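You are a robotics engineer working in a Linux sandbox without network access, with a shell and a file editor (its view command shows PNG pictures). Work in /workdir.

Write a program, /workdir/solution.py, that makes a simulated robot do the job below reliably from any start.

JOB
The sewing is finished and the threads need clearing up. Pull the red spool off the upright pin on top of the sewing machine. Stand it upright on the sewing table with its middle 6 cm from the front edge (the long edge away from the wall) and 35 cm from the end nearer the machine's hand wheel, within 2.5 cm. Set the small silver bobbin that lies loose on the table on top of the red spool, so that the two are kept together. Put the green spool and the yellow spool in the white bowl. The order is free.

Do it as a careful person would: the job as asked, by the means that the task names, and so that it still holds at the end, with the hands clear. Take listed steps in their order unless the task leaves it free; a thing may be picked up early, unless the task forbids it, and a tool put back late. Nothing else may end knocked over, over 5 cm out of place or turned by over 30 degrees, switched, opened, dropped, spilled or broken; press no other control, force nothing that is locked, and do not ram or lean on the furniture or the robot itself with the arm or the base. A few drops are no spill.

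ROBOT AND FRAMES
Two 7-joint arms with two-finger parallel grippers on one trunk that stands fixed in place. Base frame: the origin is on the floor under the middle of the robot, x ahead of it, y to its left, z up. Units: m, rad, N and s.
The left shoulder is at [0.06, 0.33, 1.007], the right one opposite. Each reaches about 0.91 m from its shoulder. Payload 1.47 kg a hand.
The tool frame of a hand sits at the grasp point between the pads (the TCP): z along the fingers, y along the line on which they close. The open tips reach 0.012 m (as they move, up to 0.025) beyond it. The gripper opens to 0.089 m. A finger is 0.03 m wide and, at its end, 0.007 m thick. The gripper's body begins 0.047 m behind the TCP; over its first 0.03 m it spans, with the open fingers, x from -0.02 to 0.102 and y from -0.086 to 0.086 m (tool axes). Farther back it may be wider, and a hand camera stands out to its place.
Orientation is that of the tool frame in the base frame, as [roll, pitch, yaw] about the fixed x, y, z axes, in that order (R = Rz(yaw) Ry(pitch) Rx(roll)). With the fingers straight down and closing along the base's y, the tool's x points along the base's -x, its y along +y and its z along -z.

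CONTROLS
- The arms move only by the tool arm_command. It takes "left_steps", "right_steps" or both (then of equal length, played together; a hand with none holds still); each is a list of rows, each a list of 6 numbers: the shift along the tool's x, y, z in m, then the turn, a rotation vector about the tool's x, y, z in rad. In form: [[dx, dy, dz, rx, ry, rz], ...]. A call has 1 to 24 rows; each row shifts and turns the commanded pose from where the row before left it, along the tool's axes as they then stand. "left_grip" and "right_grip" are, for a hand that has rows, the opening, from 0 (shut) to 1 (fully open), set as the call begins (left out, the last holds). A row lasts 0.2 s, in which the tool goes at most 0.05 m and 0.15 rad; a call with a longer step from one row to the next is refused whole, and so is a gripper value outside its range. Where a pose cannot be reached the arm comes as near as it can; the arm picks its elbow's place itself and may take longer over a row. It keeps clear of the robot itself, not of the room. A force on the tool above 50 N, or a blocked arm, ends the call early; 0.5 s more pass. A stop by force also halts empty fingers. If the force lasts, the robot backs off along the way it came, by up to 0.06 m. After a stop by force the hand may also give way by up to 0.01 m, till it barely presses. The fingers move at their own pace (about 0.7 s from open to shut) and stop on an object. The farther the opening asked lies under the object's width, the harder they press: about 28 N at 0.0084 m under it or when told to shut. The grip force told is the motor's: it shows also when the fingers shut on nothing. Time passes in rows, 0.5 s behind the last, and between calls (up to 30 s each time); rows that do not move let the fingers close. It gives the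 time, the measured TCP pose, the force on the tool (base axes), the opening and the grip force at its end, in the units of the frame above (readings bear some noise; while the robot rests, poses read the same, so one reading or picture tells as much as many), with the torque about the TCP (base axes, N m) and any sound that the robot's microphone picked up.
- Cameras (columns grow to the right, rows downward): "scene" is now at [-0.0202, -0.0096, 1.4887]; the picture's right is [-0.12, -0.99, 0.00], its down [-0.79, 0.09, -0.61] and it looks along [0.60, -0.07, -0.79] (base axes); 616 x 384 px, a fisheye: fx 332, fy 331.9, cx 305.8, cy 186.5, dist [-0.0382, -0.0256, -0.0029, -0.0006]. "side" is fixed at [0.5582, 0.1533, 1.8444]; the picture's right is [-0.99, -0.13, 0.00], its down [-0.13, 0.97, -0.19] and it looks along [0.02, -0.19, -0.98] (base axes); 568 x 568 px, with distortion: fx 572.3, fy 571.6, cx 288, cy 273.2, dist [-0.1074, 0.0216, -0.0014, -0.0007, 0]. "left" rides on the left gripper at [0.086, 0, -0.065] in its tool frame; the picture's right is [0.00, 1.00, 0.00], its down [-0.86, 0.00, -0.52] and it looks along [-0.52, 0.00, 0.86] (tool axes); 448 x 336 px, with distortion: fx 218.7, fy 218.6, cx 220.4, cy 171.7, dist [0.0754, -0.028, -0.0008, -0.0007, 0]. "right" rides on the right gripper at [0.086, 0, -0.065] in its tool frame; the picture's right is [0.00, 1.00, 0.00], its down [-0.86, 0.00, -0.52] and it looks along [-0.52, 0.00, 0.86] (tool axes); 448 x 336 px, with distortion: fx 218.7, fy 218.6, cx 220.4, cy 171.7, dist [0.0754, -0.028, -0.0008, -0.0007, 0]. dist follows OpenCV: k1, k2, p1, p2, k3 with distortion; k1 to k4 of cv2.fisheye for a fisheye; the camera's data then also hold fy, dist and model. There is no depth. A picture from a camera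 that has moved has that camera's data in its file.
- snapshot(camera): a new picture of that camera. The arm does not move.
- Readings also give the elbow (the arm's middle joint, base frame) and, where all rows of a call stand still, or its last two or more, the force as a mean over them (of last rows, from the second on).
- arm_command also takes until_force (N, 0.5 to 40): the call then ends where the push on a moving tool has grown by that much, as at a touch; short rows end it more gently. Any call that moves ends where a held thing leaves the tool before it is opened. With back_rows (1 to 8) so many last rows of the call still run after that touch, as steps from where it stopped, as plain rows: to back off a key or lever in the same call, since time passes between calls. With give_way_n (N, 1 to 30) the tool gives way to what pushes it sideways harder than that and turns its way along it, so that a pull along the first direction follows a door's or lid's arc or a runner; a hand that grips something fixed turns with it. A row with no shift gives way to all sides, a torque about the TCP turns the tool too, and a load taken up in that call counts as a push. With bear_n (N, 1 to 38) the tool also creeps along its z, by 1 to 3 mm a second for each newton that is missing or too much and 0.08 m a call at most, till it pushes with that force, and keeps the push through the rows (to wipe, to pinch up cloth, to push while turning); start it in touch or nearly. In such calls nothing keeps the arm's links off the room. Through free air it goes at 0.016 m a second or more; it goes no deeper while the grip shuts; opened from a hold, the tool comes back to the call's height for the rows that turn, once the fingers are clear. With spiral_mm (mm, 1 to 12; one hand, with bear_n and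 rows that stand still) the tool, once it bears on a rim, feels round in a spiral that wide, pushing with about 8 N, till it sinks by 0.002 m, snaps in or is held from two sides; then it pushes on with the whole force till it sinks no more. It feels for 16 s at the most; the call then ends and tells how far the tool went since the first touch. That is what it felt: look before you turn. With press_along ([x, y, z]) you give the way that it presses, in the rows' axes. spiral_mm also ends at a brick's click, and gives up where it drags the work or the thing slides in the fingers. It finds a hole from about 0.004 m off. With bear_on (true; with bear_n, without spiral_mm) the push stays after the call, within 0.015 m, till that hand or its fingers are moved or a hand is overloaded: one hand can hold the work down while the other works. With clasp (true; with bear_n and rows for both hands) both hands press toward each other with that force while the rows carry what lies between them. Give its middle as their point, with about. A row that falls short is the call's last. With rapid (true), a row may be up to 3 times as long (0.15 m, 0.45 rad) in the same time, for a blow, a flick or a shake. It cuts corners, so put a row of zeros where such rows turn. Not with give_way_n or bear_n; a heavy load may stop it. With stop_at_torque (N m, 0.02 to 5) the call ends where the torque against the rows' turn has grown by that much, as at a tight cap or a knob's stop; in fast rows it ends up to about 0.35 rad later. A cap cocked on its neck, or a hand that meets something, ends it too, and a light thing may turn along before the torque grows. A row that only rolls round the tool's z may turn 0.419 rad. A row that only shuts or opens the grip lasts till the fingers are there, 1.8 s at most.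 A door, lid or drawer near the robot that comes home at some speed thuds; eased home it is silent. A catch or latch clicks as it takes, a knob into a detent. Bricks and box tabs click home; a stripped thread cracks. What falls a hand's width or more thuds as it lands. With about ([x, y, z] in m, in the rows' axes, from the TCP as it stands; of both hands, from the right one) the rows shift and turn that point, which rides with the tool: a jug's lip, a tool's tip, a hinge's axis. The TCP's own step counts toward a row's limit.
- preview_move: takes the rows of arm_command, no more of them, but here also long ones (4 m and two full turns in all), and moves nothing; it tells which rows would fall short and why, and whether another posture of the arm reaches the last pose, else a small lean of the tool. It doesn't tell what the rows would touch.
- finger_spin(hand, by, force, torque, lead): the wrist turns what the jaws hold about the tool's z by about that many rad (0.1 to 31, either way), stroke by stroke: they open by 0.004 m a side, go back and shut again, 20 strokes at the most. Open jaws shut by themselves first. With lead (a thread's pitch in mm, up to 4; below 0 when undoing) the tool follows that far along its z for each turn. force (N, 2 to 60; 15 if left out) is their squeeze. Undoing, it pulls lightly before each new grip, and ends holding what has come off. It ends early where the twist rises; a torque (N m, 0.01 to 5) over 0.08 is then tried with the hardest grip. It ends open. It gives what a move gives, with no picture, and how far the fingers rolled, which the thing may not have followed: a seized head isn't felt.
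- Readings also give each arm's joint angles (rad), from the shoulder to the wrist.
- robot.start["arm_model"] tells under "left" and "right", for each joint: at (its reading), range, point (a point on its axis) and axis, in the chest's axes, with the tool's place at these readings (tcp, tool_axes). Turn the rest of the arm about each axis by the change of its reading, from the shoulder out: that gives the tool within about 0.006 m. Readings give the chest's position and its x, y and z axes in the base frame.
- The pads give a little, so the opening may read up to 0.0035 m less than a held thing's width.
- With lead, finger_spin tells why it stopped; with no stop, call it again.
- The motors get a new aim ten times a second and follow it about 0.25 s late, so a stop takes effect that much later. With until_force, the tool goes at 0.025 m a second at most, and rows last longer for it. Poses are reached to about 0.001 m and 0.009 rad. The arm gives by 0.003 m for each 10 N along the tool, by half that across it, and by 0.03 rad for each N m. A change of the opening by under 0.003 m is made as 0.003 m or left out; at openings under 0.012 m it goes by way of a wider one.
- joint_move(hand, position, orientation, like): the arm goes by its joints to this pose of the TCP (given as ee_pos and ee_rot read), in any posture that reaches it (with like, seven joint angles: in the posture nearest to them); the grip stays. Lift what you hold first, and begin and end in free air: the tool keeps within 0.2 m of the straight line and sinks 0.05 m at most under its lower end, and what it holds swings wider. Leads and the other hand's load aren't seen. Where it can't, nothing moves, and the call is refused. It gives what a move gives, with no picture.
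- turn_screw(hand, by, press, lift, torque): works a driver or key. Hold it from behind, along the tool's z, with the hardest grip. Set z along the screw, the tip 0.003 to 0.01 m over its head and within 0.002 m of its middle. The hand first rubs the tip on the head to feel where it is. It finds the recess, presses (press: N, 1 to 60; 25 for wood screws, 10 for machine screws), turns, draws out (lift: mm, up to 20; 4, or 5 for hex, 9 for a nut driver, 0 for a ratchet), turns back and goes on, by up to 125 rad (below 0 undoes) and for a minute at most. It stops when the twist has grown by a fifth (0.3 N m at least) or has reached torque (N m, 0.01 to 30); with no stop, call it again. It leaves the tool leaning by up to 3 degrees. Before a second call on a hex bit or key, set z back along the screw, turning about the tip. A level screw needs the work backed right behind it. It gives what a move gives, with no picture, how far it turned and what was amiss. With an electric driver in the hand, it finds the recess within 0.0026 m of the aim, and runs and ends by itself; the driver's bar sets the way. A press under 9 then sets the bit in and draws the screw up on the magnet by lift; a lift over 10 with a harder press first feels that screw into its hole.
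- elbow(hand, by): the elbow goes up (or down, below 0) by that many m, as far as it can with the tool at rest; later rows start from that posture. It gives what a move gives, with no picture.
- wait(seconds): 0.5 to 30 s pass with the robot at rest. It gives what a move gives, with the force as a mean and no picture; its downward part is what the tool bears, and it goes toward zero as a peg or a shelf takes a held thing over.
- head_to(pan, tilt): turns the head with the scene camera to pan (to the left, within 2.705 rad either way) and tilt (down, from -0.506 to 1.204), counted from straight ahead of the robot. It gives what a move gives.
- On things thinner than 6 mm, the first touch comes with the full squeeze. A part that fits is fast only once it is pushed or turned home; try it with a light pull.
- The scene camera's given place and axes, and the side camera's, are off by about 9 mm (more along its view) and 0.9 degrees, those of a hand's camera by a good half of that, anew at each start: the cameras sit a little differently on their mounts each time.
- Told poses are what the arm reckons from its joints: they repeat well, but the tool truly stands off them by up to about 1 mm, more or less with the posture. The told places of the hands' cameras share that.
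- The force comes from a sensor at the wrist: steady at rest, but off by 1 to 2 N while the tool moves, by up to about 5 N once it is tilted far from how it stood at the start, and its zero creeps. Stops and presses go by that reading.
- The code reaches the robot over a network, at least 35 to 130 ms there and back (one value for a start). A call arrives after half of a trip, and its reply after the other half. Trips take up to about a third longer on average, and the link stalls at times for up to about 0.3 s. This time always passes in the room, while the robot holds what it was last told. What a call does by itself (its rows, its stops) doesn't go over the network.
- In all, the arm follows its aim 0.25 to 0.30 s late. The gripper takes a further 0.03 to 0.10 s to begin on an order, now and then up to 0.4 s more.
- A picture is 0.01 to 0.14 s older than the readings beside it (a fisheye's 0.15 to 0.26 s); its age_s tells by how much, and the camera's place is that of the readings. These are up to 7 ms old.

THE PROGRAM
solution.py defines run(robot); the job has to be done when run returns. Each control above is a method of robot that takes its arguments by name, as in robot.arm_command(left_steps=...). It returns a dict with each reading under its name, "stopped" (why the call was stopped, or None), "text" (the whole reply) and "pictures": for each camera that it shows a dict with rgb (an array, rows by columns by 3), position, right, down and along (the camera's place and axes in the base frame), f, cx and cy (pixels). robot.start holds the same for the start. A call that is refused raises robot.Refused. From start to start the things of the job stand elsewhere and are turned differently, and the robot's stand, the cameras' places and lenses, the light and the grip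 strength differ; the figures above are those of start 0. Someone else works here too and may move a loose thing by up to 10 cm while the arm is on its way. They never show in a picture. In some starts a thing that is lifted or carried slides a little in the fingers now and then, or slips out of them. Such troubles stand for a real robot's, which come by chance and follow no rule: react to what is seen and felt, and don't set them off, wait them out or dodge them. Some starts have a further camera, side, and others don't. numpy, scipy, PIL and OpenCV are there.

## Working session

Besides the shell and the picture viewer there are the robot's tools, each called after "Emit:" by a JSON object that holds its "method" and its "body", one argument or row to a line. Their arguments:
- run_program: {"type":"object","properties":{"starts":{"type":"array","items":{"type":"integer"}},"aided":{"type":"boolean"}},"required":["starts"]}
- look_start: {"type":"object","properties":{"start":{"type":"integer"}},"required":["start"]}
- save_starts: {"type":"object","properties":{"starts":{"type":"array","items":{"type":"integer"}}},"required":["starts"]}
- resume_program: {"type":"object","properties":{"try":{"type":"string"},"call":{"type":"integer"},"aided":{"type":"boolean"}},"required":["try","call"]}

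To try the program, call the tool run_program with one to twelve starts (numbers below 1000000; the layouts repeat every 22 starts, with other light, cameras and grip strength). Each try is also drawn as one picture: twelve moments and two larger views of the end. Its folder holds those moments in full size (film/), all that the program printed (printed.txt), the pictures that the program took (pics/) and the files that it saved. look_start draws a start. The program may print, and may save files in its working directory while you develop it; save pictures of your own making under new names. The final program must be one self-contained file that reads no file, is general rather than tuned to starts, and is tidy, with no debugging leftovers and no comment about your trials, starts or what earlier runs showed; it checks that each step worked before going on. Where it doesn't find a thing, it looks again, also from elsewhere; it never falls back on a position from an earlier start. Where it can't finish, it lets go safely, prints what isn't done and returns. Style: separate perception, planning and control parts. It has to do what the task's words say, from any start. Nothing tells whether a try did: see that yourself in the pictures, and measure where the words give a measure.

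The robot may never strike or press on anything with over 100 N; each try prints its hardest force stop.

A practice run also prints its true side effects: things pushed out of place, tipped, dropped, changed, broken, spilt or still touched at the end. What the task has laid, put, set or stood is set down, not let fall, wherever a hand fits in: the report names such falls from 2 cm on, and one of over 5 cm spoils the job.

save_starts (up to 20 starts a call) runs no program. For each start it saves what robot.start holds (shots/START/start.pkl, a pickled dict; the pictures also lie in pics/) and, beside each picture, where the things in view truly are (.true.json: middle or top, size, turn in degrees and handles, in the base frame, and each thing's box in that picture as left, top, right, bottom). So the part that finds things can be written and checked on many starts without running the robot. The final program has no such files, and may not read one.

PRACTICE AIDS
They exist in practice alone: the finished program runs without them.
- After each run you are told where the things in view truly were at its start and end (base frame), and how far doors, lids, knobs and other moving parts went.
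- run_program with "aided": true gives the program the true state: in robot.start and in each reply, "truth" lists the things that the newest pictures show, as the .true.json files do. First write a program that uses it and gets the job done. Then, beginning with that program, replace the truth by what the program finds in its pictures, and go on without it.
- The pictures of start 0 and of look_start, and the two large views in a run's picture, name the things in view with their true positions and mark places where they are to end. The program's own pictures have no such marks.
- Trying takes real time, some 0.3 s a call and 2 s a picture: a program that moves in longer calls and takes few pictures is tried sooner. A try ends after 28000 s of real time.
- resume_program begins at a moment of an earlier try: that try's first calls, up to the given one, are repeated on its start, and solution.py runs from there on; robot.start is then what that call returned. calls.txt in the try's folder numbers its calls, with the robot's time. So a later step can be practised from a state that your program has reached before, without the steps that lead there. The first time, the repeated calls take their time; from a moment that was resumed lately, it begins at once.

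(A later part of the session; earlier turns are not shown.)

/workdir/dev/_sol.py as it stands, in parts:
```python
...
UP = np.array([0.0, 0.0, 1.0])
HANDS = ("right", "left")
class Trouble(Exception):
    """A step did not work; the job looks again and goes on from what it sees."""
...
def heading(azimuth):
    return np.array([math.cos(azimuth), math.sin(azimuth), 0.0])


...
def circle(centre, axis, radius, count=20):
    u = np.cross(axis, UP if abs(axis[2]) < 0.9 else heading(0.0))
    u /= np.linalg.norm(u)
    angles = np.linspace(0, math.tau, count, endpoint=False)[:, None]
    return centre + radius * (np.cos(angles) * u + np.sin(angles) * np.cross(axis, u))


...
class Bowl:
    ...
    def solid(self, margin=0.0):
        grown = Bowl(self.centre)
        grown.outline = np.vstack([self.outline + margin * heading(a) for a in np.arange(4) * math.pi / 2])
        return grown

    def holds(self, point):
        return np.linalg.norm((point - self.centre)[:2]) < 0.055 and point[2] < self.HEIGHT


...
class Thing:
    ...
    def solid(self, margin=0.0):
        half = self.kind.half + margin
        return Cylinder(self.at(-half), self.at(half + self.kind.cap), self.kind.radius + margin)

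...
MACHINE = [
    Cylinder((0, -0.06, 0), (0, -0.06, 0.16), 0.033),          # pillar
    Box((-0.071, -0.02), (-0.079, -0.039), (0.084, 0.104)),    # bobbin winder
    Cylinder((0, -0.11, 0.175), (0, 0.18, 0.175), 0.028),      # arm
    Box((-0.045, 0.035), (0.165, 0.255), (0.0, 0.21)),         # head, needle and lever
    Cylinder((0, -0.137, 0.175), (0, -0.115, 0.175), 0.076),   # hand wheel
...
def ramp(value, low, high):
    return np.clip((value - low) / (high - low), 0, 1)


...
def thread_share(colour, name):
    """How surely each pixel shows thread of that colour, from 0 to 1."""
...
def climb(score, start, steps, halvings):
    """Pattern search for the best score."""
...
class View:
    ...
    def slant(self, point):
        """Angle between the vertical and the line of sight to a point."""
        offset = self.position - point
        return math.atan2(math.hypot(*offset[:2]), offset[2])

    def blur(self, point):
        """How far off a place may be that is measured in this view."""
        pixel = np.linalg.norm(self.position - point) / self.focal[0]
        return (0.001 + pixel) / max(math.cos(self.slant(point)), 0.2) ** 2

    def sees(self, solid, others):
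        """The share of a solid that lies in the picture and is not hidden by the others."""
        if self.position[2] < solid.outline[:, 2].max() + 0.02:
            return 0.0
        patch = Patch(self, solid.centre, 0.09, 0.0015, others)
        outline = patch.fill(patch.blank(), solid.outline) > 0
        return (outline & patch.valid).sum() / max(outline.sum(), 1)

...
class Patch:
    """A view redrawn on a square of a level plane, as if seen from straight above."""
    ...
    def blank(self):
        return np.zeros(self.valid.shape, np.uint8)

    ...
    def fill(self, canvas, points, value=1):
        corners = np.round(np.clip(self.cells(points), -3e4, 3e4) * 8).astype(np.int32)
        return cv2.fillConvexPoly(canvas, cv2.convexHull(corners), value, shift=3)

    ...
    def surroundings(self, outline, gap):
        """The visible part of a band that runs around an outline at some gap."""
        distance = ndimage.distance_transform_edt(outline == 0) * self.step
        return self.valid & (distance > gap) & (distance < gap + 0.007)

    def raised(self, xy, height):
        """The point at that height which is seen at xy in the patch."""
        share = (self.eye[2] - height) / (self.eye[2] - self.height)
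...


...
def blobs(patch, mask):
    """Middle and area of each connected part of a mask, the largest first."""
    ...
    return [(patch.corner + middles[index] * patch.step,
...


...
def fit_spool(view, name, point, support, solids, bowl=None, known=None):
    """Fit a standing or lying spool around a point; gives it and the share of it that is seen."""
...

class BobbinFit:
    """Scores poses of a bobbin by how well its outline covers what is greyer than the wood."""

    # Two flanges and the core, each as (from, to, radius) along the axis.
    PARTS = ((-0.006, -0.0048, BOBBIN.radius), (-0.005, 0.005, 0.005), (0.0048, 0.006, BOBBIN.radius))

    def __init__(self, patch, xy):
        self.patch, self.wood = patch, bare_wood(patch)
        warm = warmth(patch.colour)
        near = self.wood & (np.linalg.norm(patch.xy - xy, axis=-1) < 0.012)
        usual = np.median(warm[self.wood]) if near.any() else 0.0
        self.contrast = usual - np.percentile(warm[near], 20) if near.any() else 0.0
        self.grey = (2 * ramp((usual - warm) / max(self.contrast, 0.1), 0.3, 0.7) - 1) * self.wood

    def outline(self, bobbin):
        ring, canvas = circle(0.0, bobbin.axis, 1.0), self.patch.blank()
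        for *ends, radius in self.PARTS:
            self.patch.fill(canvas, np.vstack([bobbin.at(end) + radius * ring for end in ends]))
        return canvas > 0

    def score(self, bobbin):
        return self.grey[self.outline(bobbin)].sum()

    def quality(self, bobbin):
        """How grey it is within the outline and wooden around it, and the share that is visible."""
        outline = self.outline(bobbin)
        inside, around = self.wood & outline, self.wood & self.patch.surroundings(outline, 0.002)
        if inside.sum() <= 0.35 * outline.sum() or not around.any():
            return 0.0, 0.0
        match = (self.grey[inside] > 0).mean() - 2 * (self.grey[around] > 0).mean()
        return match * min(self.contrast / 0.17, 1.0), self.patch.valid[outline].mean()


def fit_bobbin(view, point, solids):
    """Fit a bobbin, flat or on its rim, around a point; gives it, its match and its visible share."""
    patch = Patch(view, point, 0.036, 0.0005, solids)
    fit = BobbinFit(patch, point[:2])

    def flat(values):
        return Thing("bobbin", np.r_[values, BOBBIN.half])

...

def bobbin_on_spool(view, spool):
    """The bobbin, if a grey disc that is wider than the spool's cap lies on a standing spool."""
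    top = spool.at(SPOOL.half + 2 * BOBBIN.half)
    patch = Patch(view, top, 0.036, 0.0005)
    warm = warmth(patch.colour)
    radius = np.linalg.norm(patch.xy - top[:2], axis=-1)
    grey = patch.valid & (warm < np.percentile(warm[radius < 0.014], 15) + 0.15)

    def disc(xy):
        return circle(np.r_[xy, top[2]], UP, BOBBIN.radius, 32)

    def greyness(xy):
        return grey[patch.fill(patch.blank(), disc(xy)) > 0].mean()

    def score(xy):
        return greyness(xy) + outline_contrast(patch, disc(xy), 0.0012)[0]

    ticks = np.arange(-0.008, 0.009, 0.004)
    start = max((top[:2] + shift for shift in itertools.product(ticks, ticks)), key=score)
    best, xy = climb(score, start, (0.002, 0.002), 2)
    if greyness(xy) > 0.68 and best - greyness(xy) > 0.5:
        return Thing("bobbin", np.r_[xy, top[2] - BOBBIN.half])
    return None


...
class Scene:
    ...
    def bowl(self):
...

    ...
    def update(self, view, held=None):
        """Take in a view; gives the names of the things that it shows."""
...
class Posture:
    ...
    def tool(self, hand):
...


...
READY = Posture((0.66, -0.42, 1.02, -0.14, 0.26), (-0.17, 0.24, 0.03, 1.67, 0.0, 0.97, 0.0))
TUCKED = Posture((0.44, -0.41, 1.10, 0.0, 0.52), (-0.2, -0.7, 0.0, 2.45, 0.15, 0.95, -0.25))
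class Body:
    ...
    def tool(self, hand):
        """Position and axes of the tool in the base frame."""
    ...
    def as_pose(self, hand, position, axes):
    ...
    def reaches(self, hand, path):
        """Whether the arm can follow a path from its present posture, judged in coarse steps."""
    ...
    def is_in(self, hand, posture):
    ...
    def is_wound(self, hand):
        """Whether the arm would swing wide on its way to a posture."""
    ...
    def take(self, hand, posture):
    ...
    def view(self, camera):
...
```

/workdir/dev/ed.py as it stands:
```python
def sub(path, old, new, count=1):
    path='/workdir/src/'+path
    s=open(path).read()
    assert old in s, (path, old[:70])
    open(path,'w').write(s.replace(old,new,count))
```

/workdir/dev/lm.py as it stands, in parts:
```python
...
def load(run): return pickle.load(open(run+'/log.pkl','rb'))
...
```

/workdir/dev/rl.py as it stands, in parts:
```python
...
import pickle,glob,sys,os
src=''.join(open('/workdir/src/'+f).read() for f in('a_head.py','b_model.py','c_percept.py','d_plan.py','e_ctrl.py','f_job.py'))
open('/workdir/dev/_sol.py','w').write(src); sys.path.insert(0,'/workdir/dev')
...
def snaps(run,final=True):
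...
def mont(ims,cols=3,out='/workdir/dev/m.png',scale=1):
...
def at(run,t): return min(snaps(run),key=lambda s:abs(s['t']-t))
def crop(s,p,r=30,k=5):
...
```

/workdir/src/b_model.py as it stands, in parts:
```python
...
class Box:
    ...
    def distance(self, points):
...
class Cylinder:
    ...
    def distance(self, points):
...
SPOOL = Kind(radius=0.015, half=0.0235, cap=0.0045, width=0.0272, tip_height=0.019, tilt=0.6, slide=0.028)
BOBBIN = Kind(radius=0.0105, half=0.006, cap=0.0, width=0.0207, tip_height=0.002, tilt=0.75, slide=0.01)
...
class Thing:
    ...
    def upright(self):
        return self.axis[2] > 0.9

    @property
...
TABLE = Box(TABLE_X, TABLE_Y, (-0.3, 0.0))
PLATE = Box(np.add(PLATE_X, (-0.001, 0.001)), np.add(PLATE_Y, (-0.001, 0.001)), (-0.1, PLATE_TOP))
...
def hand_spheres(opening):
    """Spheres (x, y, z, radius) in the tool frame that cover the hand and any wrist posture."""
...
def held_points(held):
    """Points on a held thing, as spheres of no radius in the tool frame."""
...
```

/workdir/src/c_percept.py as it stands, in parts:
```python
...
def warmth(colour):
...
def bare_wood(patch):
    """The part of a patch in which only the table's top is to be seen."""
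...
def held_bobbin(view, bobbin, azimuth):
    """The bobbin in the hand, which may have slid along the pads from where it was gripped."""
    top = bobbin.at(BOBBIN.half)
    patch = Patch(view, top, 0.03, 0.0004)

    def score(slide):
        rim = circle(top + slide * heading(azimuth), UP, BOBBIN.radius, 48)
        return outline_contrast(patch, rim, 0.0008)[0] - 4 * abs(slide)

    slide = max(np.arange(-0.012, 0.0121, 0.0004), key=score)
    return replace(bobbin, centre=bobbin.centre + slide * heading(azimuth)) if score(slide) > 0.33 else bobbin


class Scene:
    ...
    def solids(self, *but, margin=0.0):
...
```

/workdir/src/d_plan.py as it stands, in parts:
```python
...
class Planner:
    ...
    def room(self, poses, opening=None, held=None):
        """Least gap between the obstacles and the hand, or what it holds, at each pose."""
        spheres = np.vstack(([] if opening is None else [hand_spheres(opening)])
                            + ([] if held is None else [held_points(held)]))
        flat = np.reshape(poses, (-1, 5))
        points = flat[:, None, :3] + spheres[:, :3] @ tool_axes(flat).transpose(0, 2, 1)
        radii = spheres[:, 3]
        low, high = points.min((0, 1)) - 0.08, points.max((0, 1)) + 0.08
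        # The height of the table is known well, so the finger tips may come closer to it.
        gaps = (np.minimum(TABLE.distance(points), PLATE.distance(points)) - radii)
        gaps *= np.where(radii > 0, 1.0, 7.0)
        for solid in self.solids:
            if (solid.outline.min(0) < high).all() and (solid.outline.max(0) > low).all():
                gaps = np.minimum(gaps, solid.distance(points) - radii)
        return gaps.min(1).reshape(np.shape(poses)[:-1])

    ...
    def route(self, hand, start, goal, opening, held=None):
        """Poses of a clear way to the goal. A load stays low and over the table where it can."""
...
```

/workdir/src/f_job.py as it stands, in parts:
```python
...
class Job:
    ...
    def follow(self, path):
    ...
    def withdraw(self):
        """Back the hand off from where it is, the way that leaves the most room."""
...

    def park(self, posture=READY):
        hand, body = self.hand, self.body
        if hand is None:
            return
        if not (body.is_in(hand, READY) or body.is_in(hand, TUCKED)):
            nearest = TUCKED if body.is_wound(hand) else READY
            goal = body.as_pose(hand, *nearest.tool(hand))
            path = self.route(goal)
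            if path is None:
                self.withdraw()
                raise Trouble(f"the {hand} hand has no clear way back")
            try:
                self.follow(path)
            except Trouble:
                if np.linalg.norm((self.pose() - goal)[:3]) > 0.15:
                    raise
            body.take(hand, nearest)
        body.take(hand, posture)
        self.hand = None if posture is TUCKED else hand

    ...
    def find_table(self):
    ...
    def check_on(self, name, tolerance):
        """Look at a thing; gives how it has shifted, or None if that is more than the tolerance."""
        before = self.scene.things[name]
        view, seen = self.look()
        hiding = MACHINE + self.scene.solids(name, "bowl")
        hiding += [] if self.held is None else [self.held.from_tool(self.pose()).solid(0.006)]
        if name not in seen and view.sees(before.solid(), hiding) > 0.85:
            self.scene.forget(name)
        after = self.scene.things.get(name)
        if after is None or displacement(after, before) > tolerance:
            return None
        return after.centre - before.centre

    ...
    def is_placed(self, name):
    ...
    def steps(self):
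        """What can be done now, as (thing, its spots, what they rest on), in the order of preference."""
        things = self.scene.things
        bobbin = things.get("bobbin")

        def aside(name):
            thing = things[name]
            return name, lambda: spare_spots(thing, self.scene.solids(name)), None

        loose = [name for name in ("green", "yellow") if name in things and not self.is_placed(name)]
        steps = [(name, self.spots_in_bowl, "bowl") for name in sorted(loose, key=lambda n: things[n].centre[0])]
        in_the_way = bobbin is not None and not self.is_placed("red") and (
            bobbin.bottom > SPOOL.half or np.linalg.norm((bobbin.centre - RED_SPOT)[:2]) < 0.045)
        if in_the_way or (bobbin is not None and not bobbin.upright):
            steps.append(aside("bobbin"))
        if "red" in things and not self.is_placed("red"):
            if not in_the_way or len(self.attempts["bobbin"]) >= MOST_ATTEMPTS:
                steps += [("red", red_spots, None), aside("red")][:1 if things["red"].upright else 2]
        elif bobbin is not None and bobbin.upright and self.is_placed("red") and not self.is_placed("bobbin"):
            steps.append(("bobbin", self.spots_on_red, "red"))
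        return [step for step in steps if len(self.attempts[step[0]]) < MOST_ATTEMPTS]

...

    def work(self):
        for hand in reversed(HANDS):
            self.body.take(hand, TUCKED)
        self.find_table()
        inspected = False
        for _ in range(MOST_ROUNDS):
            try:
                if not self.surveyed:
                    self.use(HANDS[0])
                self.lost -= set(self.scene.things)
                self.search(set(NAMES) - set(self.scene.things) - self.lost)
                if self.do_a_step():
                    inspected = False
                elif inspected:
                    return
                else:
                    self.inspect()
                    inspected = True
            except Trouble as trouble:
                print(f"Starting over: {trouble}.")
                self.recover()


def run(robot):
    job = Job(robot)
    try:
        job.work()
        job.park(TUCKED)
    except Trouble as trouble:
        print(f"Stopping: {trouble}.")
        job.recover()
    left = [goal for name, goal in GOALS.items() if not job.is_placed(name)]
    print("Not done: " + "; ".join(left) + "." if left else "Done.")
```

View /workdir/dev/m.png

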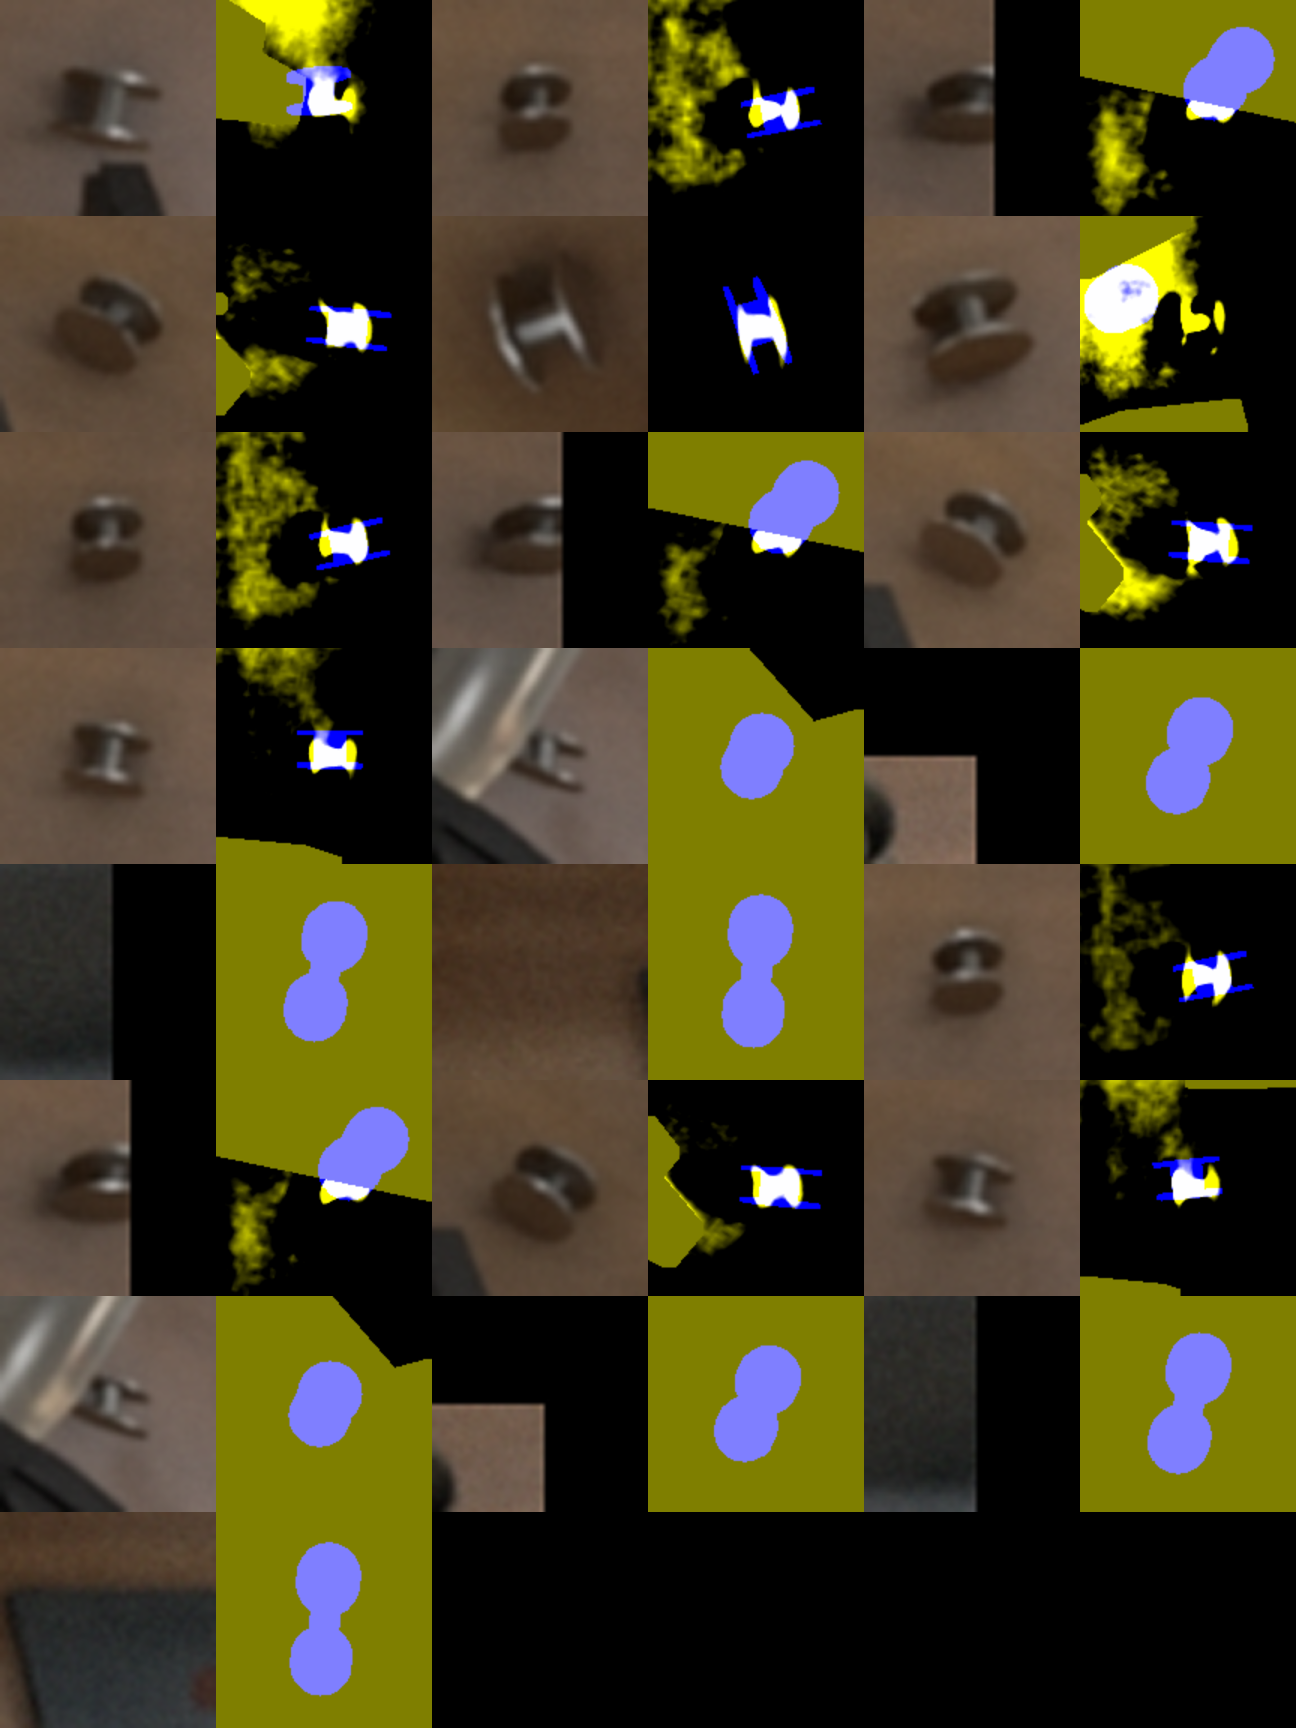

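```bash
cd /workdir/dev && cat > t1.py <<'E'
from rl import *
ims=[]
for t in (162.4,166.6,179.8,191.7,218.8,339.2):
    s=at('012_start1011',t); v=s['view']; sc=s['scene']; k=sc.things.get('red')
    plan=Patch(v,(0,0.11,0.03),0.52,0.002,MACHINE)
    mask = plan.valid & (thread_share(plan.colour,'red') > 0.5)
    b=blobs(plan, ndimage.binary_opening(mask, np.ones((2, 2))))[:2]
    print(t,b,[sc.bowl.holds(plan.raised(x[0],0.0425)) for x in b])
    if b:
        print('  ',fit_spool(v,'red',np.r_[b[0][0],0.03],0,MACHINE+[sc.bowl],None,k), 'blur',v.blur(k.centre),'sees',v.sees(k.solid(),MACHINE))
    ims.append(s['rgb'])
mont(ims,3)
E
python3 t1.py
```

```text
162.4 [(array([-0.184,  0.023]), np.float64(0.0005639999999999999))] [np.False_]
   (Thing(name='red', centre=array([-0.184,  0.028,  0.014]), axis=array([0.025, 1.   , 0.   ])), np.float64(0.5676975945017182)) blur 0.0017500127711226115 sees 1.0
166.6 [] []
179.8 [(array([-0.184,  0.019]), np.float64(0.0003))] [np.False_]
   (Thing(name='red', centre=array([-0.183,  0.028,  0.014]), axis=array([0.05 , 0.999, 0.   ])), np.float64(0.27550335570469797)) blur 0.0020085468161894107 sees 1.0
191.7 [(array([-0.182,  0.018]), np.float64(0.000288))] [np.False_]
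   (Thing(name='red', centre=array([-0.183,  0.028,  0.014]), axis=array([0.025, 1.   , 0.   ])), np.float64(0.2654424040066778)) blur 0.002033791093329472 sees 1.0
218.8 [] []
339.2 [(array([-0.181,  0.018]), np.float64(0.00031999999999999997))] [np.False_]
   (Thing(name='red', centre=array([-0.184,  0.028,  0.014]), axis=array([0., 1., 0.])), np.float64(0.28409469823274425)) blur 0.002026907427817355 sees 1.0
```

View /workdir/dev/m.png

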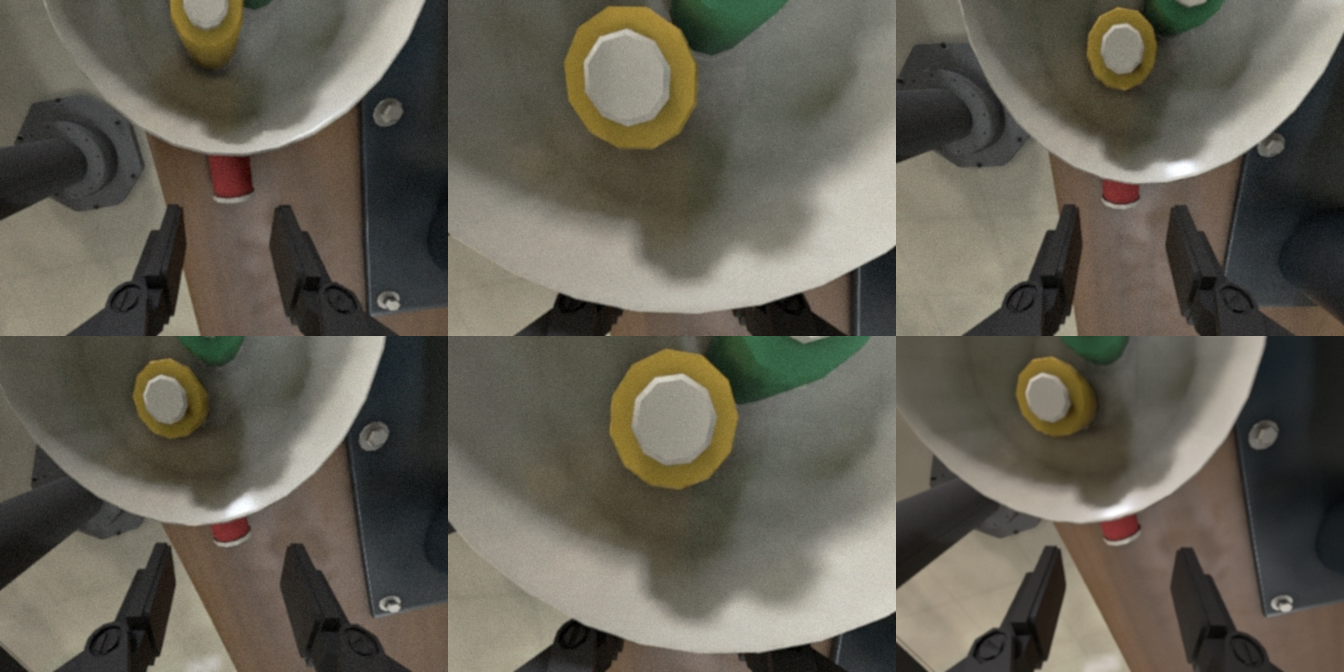

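```bash
cd /workdir/dev && cat > e.py <<'E'
from ed import sub
f='f_job.py'
sub(f,'''    def park(self, posture=READY):
        hand, body = self.hand, self.body
        if hand is None:
            return
        if not (body.is_in(hand, READY) or body.is_in(hand, TUCKED)):
            nearest = TUCKED if body.is_wound(hand) else READY
            goal = body.as_pose(hand, *nearest.tool(hand))
            path = self.route(goal)
            if path is None:
                self.withdraw()
                raise Trouble(f"the {hand} hand has no clear way back")
            try:
                self.follow(path)
            except Trouble:
                if np.linalg.norm((self.pose() - goal)[:3]) > 0.15:
                    raise
            body.take(hand, nearest)
        body.take(hand, posture)
''','''    def come_back(self):
        """Go to a posture or, if the joints forbid that, to free air from where they can be unwound."""
        hand, body, pose = self.hand, self.body, self.pose()
        ready, tucked = (body.as_pose(hand, *posture.tool(hand)) for posture in (READY, TUCKED))
        goals = [] if body.is_wound(hand) else [(ready, READY)]
        for y in (tucked[1], (tucked[1] + pose[1]) / 2, pose[1]):
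            goals += [(np.r_[tucked[0], y, tucked[2], pose[3:] + share * (tucked - pose)[3:]], TUCKED)
                      for share in (1.0, 0.5, 0.0)]
        for goal, posture in goals:
            path = self.route(goal)
            if path is not None and body.reaches(hand, path):
                self.follow(path)
                body.take(hand, posture)
                return
        self.withdraw()
        raise Trouble(f"the {hand} hand has no clear way back")

    def park(self, posture=READY):
        hand, body = self.hand, self.body
        if hand is None:
            return
        if not (body.is_in(hand, READY) or body.is_in(hand, TUCKED)):
            self.come_back()
        body.take(hand, posture)
''')
sub(f,'''        hiding = MACHINE + self.scene.solids(name, "bowl")
''','''        in_bowl = self.scene.bowl is not None and self.scene.bowl.holds(before.centre)
        hiding = MACHINE + self.scene.solids(name, "bowl" if in_bowl else name)
''')
sub(f,'''        if in_the_way or (bobbin is not None and not bobbin.upright):
            steps.append(aside("bobbin"))
''','''        if in_the_way:
            steps.append(aside("bobbin"))
''')
sub(f,'''        elif bobbin is not None and bobbin.upright and self.is_placed("red") and not self.is_placed("bobbin"):
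            steps.append(("bobbin", self.spots_on_red, "red"))
''','''        elif bobbin is not None and self.is_placed("red") and not self.is_placed("bobbin"):
            steps += [("bobbin", self.spots_on_red, "red"), aside("bobbin")][:1 if bobbin.upright else 2]
''')
sub(f,'''    def work(self):
        for hand in reversed(HANDS):
            self.body.take(hand, TUCKED)
        self.find_table()
        inspected = False
''','''    def prepare(self):
        for hand in reversed(HANDS):
            self.body.take(hand, TUCKED)
        self.find_table()

    def work(self):
        inspected = False
''')
sub(f,'''        job.work()
''','''        job.prepare()
        job.work()
''')
f='d_plan.py'
sub(f,'''        spheres = np.vstack(([] if opening is None else [hand_spheres(opening)])
                            + ([] if held is None else [held_points(held)]))
''','''        hand = np.zeros((0, 4)) if opening is None else hand_spheres(opening)
        spheres = hand if held is None else np.vstack([hand, held_points(held)])
''')
sub(f,'''        gaps = (np.minimum(TABLE.distance(points), PLATE.distance(points)) - radii)
        gaps *= np.where(radii > 0, 1.0, 7.0)
''','''        gaps = np.minimum(TABLE.distance(points), PLATE.distance(points)) - radii
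        gaps *= np.r_[np.where(hand[:, 3] > 0, 1.0, 7.0), np.full(len(spheres) - len(hand), 1.4)]
''')
f='b_model.py'
sub(f,'''        return self.axis[2] > 0.9
''','''        return (self.axis[2] if self.kind is SPOOL else abs(self.axis[2])) > 0.9
''')
f='c_percept.py'
sub(f,'''    top = bobbin.at(BOBBIN.half)
    patch = Patch(view, top, 0.03, 0.0004)''','''    top = bobbin.centre + BOBBIN.half * UP
    patch = Patch(view, top, 0.03, 0.0004)''')
E
python3 e.py
cat > t1.py <<'E'
from rl import *
ims=[]
for s in snaps('012_start1010'):
    if s['t'] in (261.5,266.9,272.7,285.2,294.5,303.4,305.8,343.1) or (s['t'] in(248.1,251.5)):
        b=[t for t in s['truth'] if t[0]=='bobbin']
        p=b[0][1]; v=s['view']
        hid=MACHINE+s['scene'].solids('bobbin',margin=0.002)
        pa=Patch(v,p,0.036,0.0005,hid); wood=bare_wood(pa)
        col=np.where(wood[...,None],pa.colour,np.median(pa.colour[wood],0))
        bg=cv2.medianBlur(col.astype(np.uint8),91).astype(np.float32)
        g=warmth(bg)-warmth(col); d=np.log((bg.sum(-1)+24)/(col.sum(-1)+24))
        ims+=[np.clip(col*2,0,255),np.dstack([np.clip(128+g*400,0,255)]*3),np.dstack([np.clip(128+d*250,0,255)]*3)]
mont(ims,9,scale=1)
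E
python3 t1.py
```

```text
(no output)
```

View /workdir/dev/m.png

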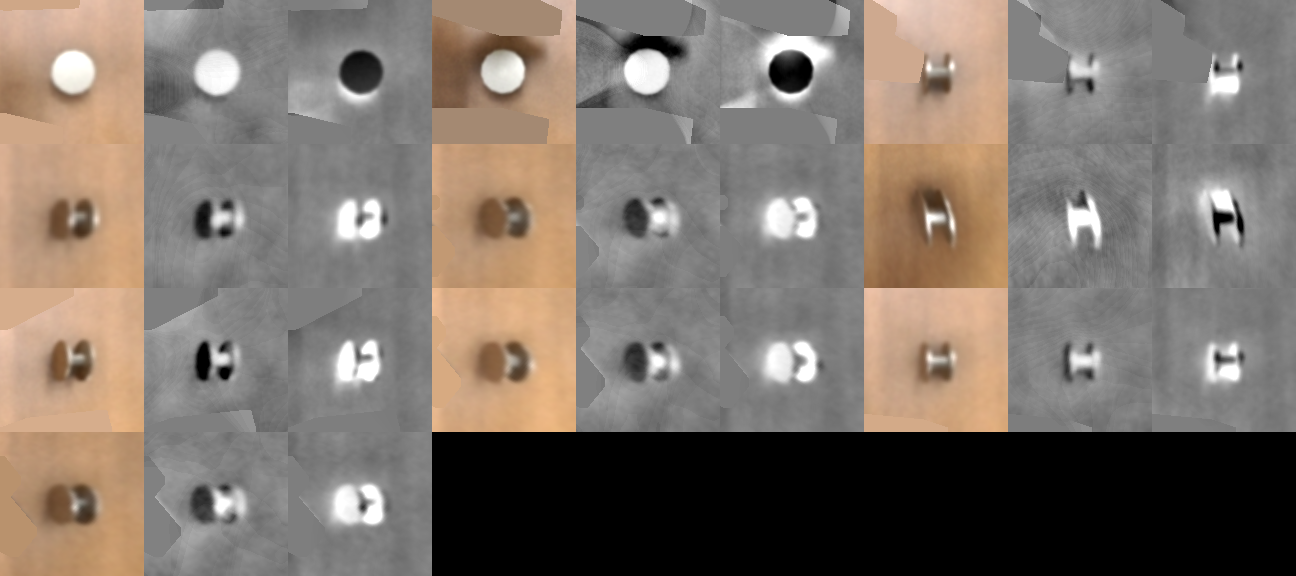

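```bash
cd /workdir/dev && python3 - <<'E'
import re
p='/workdir/src/c_percept.py'; s=open(p).read()
a=s.index('class BobbinFit:'); b=s.index('def bobbin_on_spool')
new='''class BobbinFit:
    """Scores poses of a bobbin by how well its outline covers what is unlike the wood.

    Lying flat, it shows a grey face. On its rim only the core is grey, and the faces are dark.
    """

    # Two flanges and the core, each as (from, to, radius) along the axis.
    PARTS = ((-0.006, -0.0048, BOBBIN.radius), (-0.005, 0.005, 0.005), (0.0048, 0.006, BOBBIN.radius))

    def __init__(self, patch, xy):
        self.patch, self.wood = patch, bare_wood(patch)
        warm = warmth(patch.colour)
        near = self.wood & (np.linalg.norm(patch.xy - xy, axis=-1) < 0.012)
        usual = np.median(warm[self.wood]) if near.any() else 0.0
        self.contrast = usual - np.percentile(warm[near], 20) if near.any() else 0.0
        self.grey = (2 * ramp((usual - warm) / max(self.contrast, 0.1), 0.3, 0.7) - 1) * self.wood
        plain = np.median(patch.colour[self.wood], 0) if near.any() else 0.0
        around = cv2.medianBlur(np.where(self.wood[..., None], patch.colour, plain).astype(np.uint8), 91)
        self.greyer = (warmth(around) - warm) * self.wood
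        darker = np.log((around.mean(-1) + 8) / (patch.colour.mean(-1) + 8))
        self.unlike = (2 * ramp(np.maximum(self.greyer / 0.12, darker / 0.27), 0.6, 1.4) - 1) * self.wood

    def outline(self, bobbin):
        ring, canvas = circle(0.0, bobbin.axis, 1.0), self.patch.blank()
        for *ends, radius in self.PARTS:
            self.patch.fill(canvas, np.vstack([bobbin.at(end) + radius * ring for end in ends]))
        return canvas > 0

    def evidence(self, bobbin):
        return self.grey if bobbin.upright else self.unlike

    def score(self, bobbin):
        return self.evidence(bobbin)[self.outline(bobbin)].sum()

    def quality(self, bobbin):
        """How well it fills the outline, with wood around it, and the share that is visible."""
        outline, shown = self.outline(bobbin), self.evidence(bobbin) > 0
        inside, around = self.wood & outline, self.wood & self.patch.surroundings(outline, 0.002)
        if inside.sum() <= 0.35 * outline.sum() or not around.any():
            return 0.0, 0.0
        contrast = self.contrast if bobbin.upright else np.percentile(self.greyer[inside], 93)
        match = shown[inside].mean() - 2 * shown[around].mean()
        return match * min(contrast / 0.17, 1.0), self.patch.valid[outline].mean()


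def fit_bobbin(view, point, solids):
    """Fit a bobbin, flat or on its rim, around a point; gives it, its match and its visible share."""
    patch = Patch(view, point, 0.036, 0.0005, solids)
    fit = BobbinFit(patch, point[:2])

    def flat(values):
        return Thing("bobbin", np.r_[values, BOBBIN.half])

    def on_rim(values):
        return Thing("bobbin", np.r_[values[:2], BOBBIN.radius], heading(values[2]))

    bobbin = flat(climb(lambda v: fit.score(flat(v)), patch.raised(point[:2], BOBBIN.half)[:2], (0.002, 0.002), 3)[1])
    if fit.quality(bobbin)[0] < 0.75:
        xy = patch.raised(point[:2], BOBBIN.radius)[:2]
        _, values = max((climb(lambda v: fit.score(on_rim(v)), [*xy, angle], (0.003, 0.003, 0.3), 3)
                         for angle in np.arange(0, math.pi, math.pi / 4)), key=lambda result: result[0])
        if fit.quality(on_rim(values))[0] > fit.quality(bobbin)[0] + 0.15:
            bobbin = on_rim(values)
    return (bobbin, *fit.quality(bobbin))


def find_bobbin(view, solids):
    """The bobbin, as a small grey or dark spot on the wood, and the share of it that is seen."""
    patch = Patch(view, (-0.05, -0.03, 1.5 * BOBBIN.half), 0.36, 0.0012, solids)
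    wood = bare_wood(patch) & (np.linalg.norm(patch.xy - patch.eye[:2], axis=-1) < 0.4)
    radius = np.hypot(*np.mgrid[-20:21, -20:21]) * patch.step
    layers = np.dstack([warmth(patch.colour), 0.35 * np.log(patch.colour.mean(-1) + 8), np.ones(wood.shape)])
    means = []
    for kernel in (radius < 0.009, (radius > 0.015) & (radius < 0.024)):
        sums = cv2.filter2D((layers * wood[..., None]).astype(np.float32), -1, kernel / kernel.sum())
        means.append(np.where(sums[..., 2:] > 0.3, sums[..., :2] / (sums[..., 2:] + 1e-6), np.nan))
    response = np.maximum(np.nan_to_num(means[1] - means[0]), 0).sum(-1) * wood
    peaks = np.flatnonzero((response == ndimage.maximum_filter(response, 21)) & (response > 0.08))
    fits = [fit_bobbin(view, np.r_[patch.xy.reshape(-1, 2)[peak], patch.height], solids)
            for peak in sorted(peaks, key=lambda index: -response.flat[index])[:8]]
    fits = [fit for fit in fits if fit[1] > 0.68 and fit[2] > 0.8]
    return max(fits, key=lambda fit: fit[1] * fit[2])[::2] if fits else (None, 0.0)


'''
open(p,'w').write(s[:a]+new+s[b:])
E
cat > t2.py <<'E'
from rl import *
import _sol
rows=[]
old=_sol.fit_bobbin
def spy(view,point,solids):
    r=old(view,point,solids)
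    T=[t for t in s['truth'] if t[0]=='bobbin']
    e=min([np.linalg.norm((t[1]-r[0].centre)[:2]) for t in T]+[1])
    if view.blur(point)<0.008: rows.append((run,s['t'],r[0].centre,r[0].upright,r[1],r[2],view.slant(point),e,T[0][2] if T else None,s['tag'][-20:]))
    return r
_sol.fit_bobbin=spy
for d in sorted(sum((glob.glob('/workdir/runs/'+a+'*/log.pkl') for a in sys.argv[2:]),[])):
    run=d.split('/')[-2]
    for s in snaps(run):
        if s['view'].camera=='scene' or not s['truth']: continue
        if s['held'] is not None and s['held'].name=='bobbin': continue
        sc=s['scene']; sc.errors={n:1 for n in sc.things}; sc.seek_bobbin=lambda *a:(None,0); sc.update(s['view'],s['held'])
        hid=MACHINE+([] if s['held'] is None else [s['held'].solid(0.006)])+sc.solids('bobbin',margin=0.002)
        _sol.find_bobbin(s['view'],hid)
pickle.dump(rows,open(sys.argv[1],'wb'))
E
cat > t3.py <<'E'
import pickle,numpy as np
np.set_printoptions(precision=3,suppress=True,linewidth=200)
R=pickle.load(open('r1.pkl','rb'))+pickle.load(open('r2.pkl','rb'))
pr=lambda k,r:print(k,r[0],r[1],r[2],'flat' if r[3] else 'RIM',np.round(r[4:8],3),r[9])
T=[r for r in R if r[7]<0.012]
flat=[r for r in T if not 30<r[8]<150]; rim=[r for r in T if 30<r[8]<150]
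print(len(flat),'flat',np.percentile([r[4] for r in flat if r[5]>0.8],[0,2,10,50]))
for r in flat:
    if not r[3] or (r[4]<0.72 and r[5]>0.8): pr('flat',r)
for r in rim: pr('rim',r)
for r in R:
    if r[7]>=0.012 and r[4]>0.55 and r[5]>0.75: pr('FALSE',r)
E
time (python3 t2.py r1.pkl 007 008 & python3 t2.py r2.pkl 012 011_start1011 011_start1012; wait); python3 t3.py
```

```text
227 flat [0.342 0.83  0.882 0.952]
flat 007_start1000 71.2 [-0.135 -0.081  0.011] RIM [0.936 0.361 0.697 0.008] place/look
flat 007_start1000 117.1 [-0.133 -0.082  0.011] RIM [0.865 1.    0.769 0.006] place/check_on/look
flat 008_start1002 52.6 [-0.229 -0.173  0.011] RIM [0.538 1.    0.706 0.008] pick/check_on/look
flat 008_start1004 18.6 [-0.047 -0.339  0.011] RIM [0.93  0.544 0.621 0.009] use/survey
flat 008_start1007 40.1 [-0.228 -0.236  0.011] RIM [0.933 0.51  0.258 0.001] pick/check_on/look
flat 008_start1009 167.6 [-0.084 -0.328  0.006] flat [0.342 1.    0.194 0.001] pick/check_on/look
flat 011_start1011 45.7 [-0.029 -0.259  0.011] RIM [0.926 0.481 0.769 0.005] pick/check_on/look
flat 011_start1012 103.7 [-0.067 -0.149  0.011] RIM [0.832 1.    0.739 0.004] pick/check_on/look
flat 011_start1012 235.1 [-0.067 -0.15   0.011] RIM [0.843 1.    0.607 0.003] pick/check_on/look
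flat 011_start1012 255.4 [-0.067 -0.151  0.011] RIM [0.818 1.    0.605 0.002] recover/look
flat 012_start1011 45.2 [-0.03  -0.258  0.011] RIM [0.91  0.51  0.768 0.006] pick/check_on/look
flat 012_start1013 85.0 [-0.191 -0.153  0.011] RIM [0.842 1.    0.764 0.007] ose_grasp/use/survey
rim 012_start1010 261.5 [ 0.012 -0.274  0.011] RIM [0.839 0.913 0.239 0.002] recover/look
rim 012_start1010 266.9 [ 0.012 -0.273  0.011] RIM [0.895 1.    0.544 0.002] search/look
rim 012_start1010 269.1 [ 0.012 -0.272  0.011] RIM [0.905 0.667 0.82  0.003] search/look
rim 012_start1010 272.7 [ 0.012 -0.274  0.011] RIM [0.896 1.    0.662 0.001] search/look
rim 012_start1010 285.2 [ 0.011 -0.278  0.011] RIM [0.829 1.    0.823 0.003] pick/check_on/look
rim 012_start1010 294.5 [ 0.011 -0.274  0.011] RIM [0.904 1.    0.459 0.002] pick/check_on/look
rim 012_start1010 297.5 [ 0.012 -0.273  0.011] RIM [0.9   1.    0.545 0.002] search/look
rim 012_start1010 299.8 [ 0.012 -0.273  0.011] RIM [0.903 0.676 0.815 0.002] search/look
rim 012_start1010 303.4 [ 0.011 -0.274  0.011] RIM [0.87  1.    0.658 0.001] search/look
rim 012_start1010 305.8 [ 0.011 -0.274  0.011] RIM [0.868 1.    0.27  0.002] search/look
rim 012_start1010 337.9 [ 0.012 -0.273  0.011] RIM [0.902 1.    0.545 0.002] inspect/search/look
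rim 012_start1010 340.2 [ 0.012 -0.272  0.011] RIM [0.908 0.676 0.817 0.003] inspect/search/look
rim 012_start1010 343.1 [ 0.011 -0.276  0.011] RIM [0.904 1.    0.654 0.001] inspect/search/look
rim 012_start1010 345.7 [ 0.011 -0.274  0.011] RIM [0.859 1.    0.271 0.002] inspect/search/look
FALSE 007_start1000 23.9 [ 0.015 -0.306  0.011] RIM [0.687 0.77  0.678 0.264] use/survey
FALSE 007_start1001 22.7 [-0.037 -0.207  0.011] RIM [0.813 0.826 0.764 0.111] use/survey
FALSE 008_start1004 157.4 [-0.067 -0.369  0.011] RIM [0.72  0.997 0.094 0.033] pick/check_on/look
FALSE 008_start1006 139.2 [-0.159 -0.125  0.011] RIM [0.71  1.    0.181 0.085] recover/look
FALSE 008_start1007 72.1 [-0.061 -0.174  0.006] flat [0.624 0.971 0.511 0.178] elease/check_on/look
FALSE 008_start1007 99.8 [-0.061 -0.174  0.006] flat [0.669 0.949 0.637 0.178] pick/check_on/look
FALSE 008_start1008 57.3 [-0.023 -0.326  0.006] flat [0.795 1.    0.544 0.086] pick/check_on/look
FALSE 011_start1011 17.4 [-0.108 -0.291  0.006] flat [0.878 1.    0.348 0.085] use/survey
FALSE 011_start1011 23.1 [-0.128  0.086  0.006] flat [0.559 0.772 0.748 0.364] use/survey
FALSE 012_start1010 49.9 [-0.112 -0.191  0.006] flat [0.623 0.791 0.158 0.174] pick/check_on/look
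FALSE 012_start1011 17.2 [-0.107 -0.291  0.006] flat [0.872 1.    0.347 0.084] use/survey
FALSE 012_start1011 22.1 [-0.127  0.085  0.006] flat [0.601 0.804 0.757 0.362] use/survey
FALSE 012_start1011 45.2 [-0.083 -0.262  0.011] RIM [0.635 0.75  0.748 0.055] pick/check_on/look
FALSE 012_start1011 45.2 [-0.084 -0.261  0.011] RIM [0.622 0.812 0.703 0.056] pick/check_on/look
FALSE 012_start1011 287.4 [-0.184  0.014  0.006] flat [0.592 0.783 0.745 0.318] search/look
FALSE 012_start1011 380.9 [-0.184  0.013  0.006] flat [0.595 0.75  0.745 0.318] search/look
FALSE 012_start1014 24.5 [-0.083 -0.211  0.011] RIM [0.584 0.832 0.714 0.057] use/survey
FALSE 012_start1014 213.6 [-0.153  0.055  0.006] flat [0.562 0.857 0.377 0.272] search/look
FALSE 012_start1017 67.0 [-0.053 -0.139  0.011] RIM [0.779 0.839 0.856 0.207] ose_grasp/use/survey
FALSE 012_start1017 95.3 [-0.051 -0.134  0.011] RIM [0.616 0.973 0.869 0.212] place/look
FALSE 012_start1017 95.3 [-0.05  -0.136  0.011] RIM [0.667 0.884 0.853 0.209] place/look
real	2m46.931s
user	5m3.941s
sys	0m9.291s
```

```bash
cd /workdir/dev && cat > t1.py <<'E'
from rl import *
C=[('007_start1000',117.1,(-0.135,-0.089)),('008_start1002',52.6,(-0.229,-0.173)),('008_start1009',167.6,(-0.084,-0.328)),('011_start1012',103.7,(-0.066,-0.152)),('011_start1012',235.1,(-0.066,-0.152)),('012_start1013',85.0,(-0.19,-0.158)),
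('007_start1001',22.7,(-0.037,-0.207)),('008_start1004',157.4,(-0.067,-0.369)),('008_start1006',139.2,(-0.159,-0.125)),('008_start1007',99.8,(-0.061,-0.174)),('008_start1008',57.3,(-0.023,-0.326)),('011_start1011',17.4,(-0.108,-0.291)),('012_start1017',67.0,(-0.053,-0.139)),('012_start1011',45.2,(-0.084,-0.261))]
ims=[]
for r,t,p in C:
    for s in snaps(r):
        if abs(s['t']-t)<0.06: break
    p=np.r_[p,0.008]; v=s['view']; sc=s['scene']; sc.errors={n:1 for n in sc.things}; sc.seek_bobbin=lambda *a:(None,0); sc.update(v,s['held'])
    hid=MACHINE+sc.solids('bobbin',margin=0.002)
    pa=Patch(v,p,0.036,0.0005,hid); f=BobbinFit(pa,p[:2]); b=fit_bobbin(v,p,hid)
    o=f.outline(b[0]).astype(np.uint8); e=(o-cv2.erode(o,None))>0
    def show(l): 
        im=np.dstack([(l+1)*127]*3); im[e]=(255,0,0); return im
    ims+=[cv2.resize(crop(s,p,36,2),(144,144))*1.5,show(f.grey),show(f.unlike)]
    print(r,t,b[0].upright,np.round(b[1:],2),round(float(f.contrast),2))
mont([np.clip(i,0,255) for i in ims],9)
E
python3 t1.py
```

```text
007_start1000 117.1 True [0.86 1.  ] 0.21
008_start1002 52.6 True [0.84 1.  ] 0.42
008_start1009 167.6 True [0.98 1.  ] 0.37
011_start1012 103.7 True [0.87 1.  ] 0.23
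011_start1012 235.1 True [0.92 1.  ] 0.2
012_start1013 85.0 True [0.96 1.  ] 0.18
007_start1001 22.7 False [0.81 0.79] -0.04
008_start1004 157.4 True [0.18 1.  ] 0.12
008_start1006 139.2 False [0.68 1.  ] 0.01
008_start1007 99.8 True [0. 0.] -0.0
008_start1008 57.3 True [0. 0.] 0.04
011_start1011 17.4 True [0. 0.] 0.03
012_start1017 67.0 False [0.8  0.81] -0.01
012_start1011 45.2 False [0.36 0.8 ] -0.19
```

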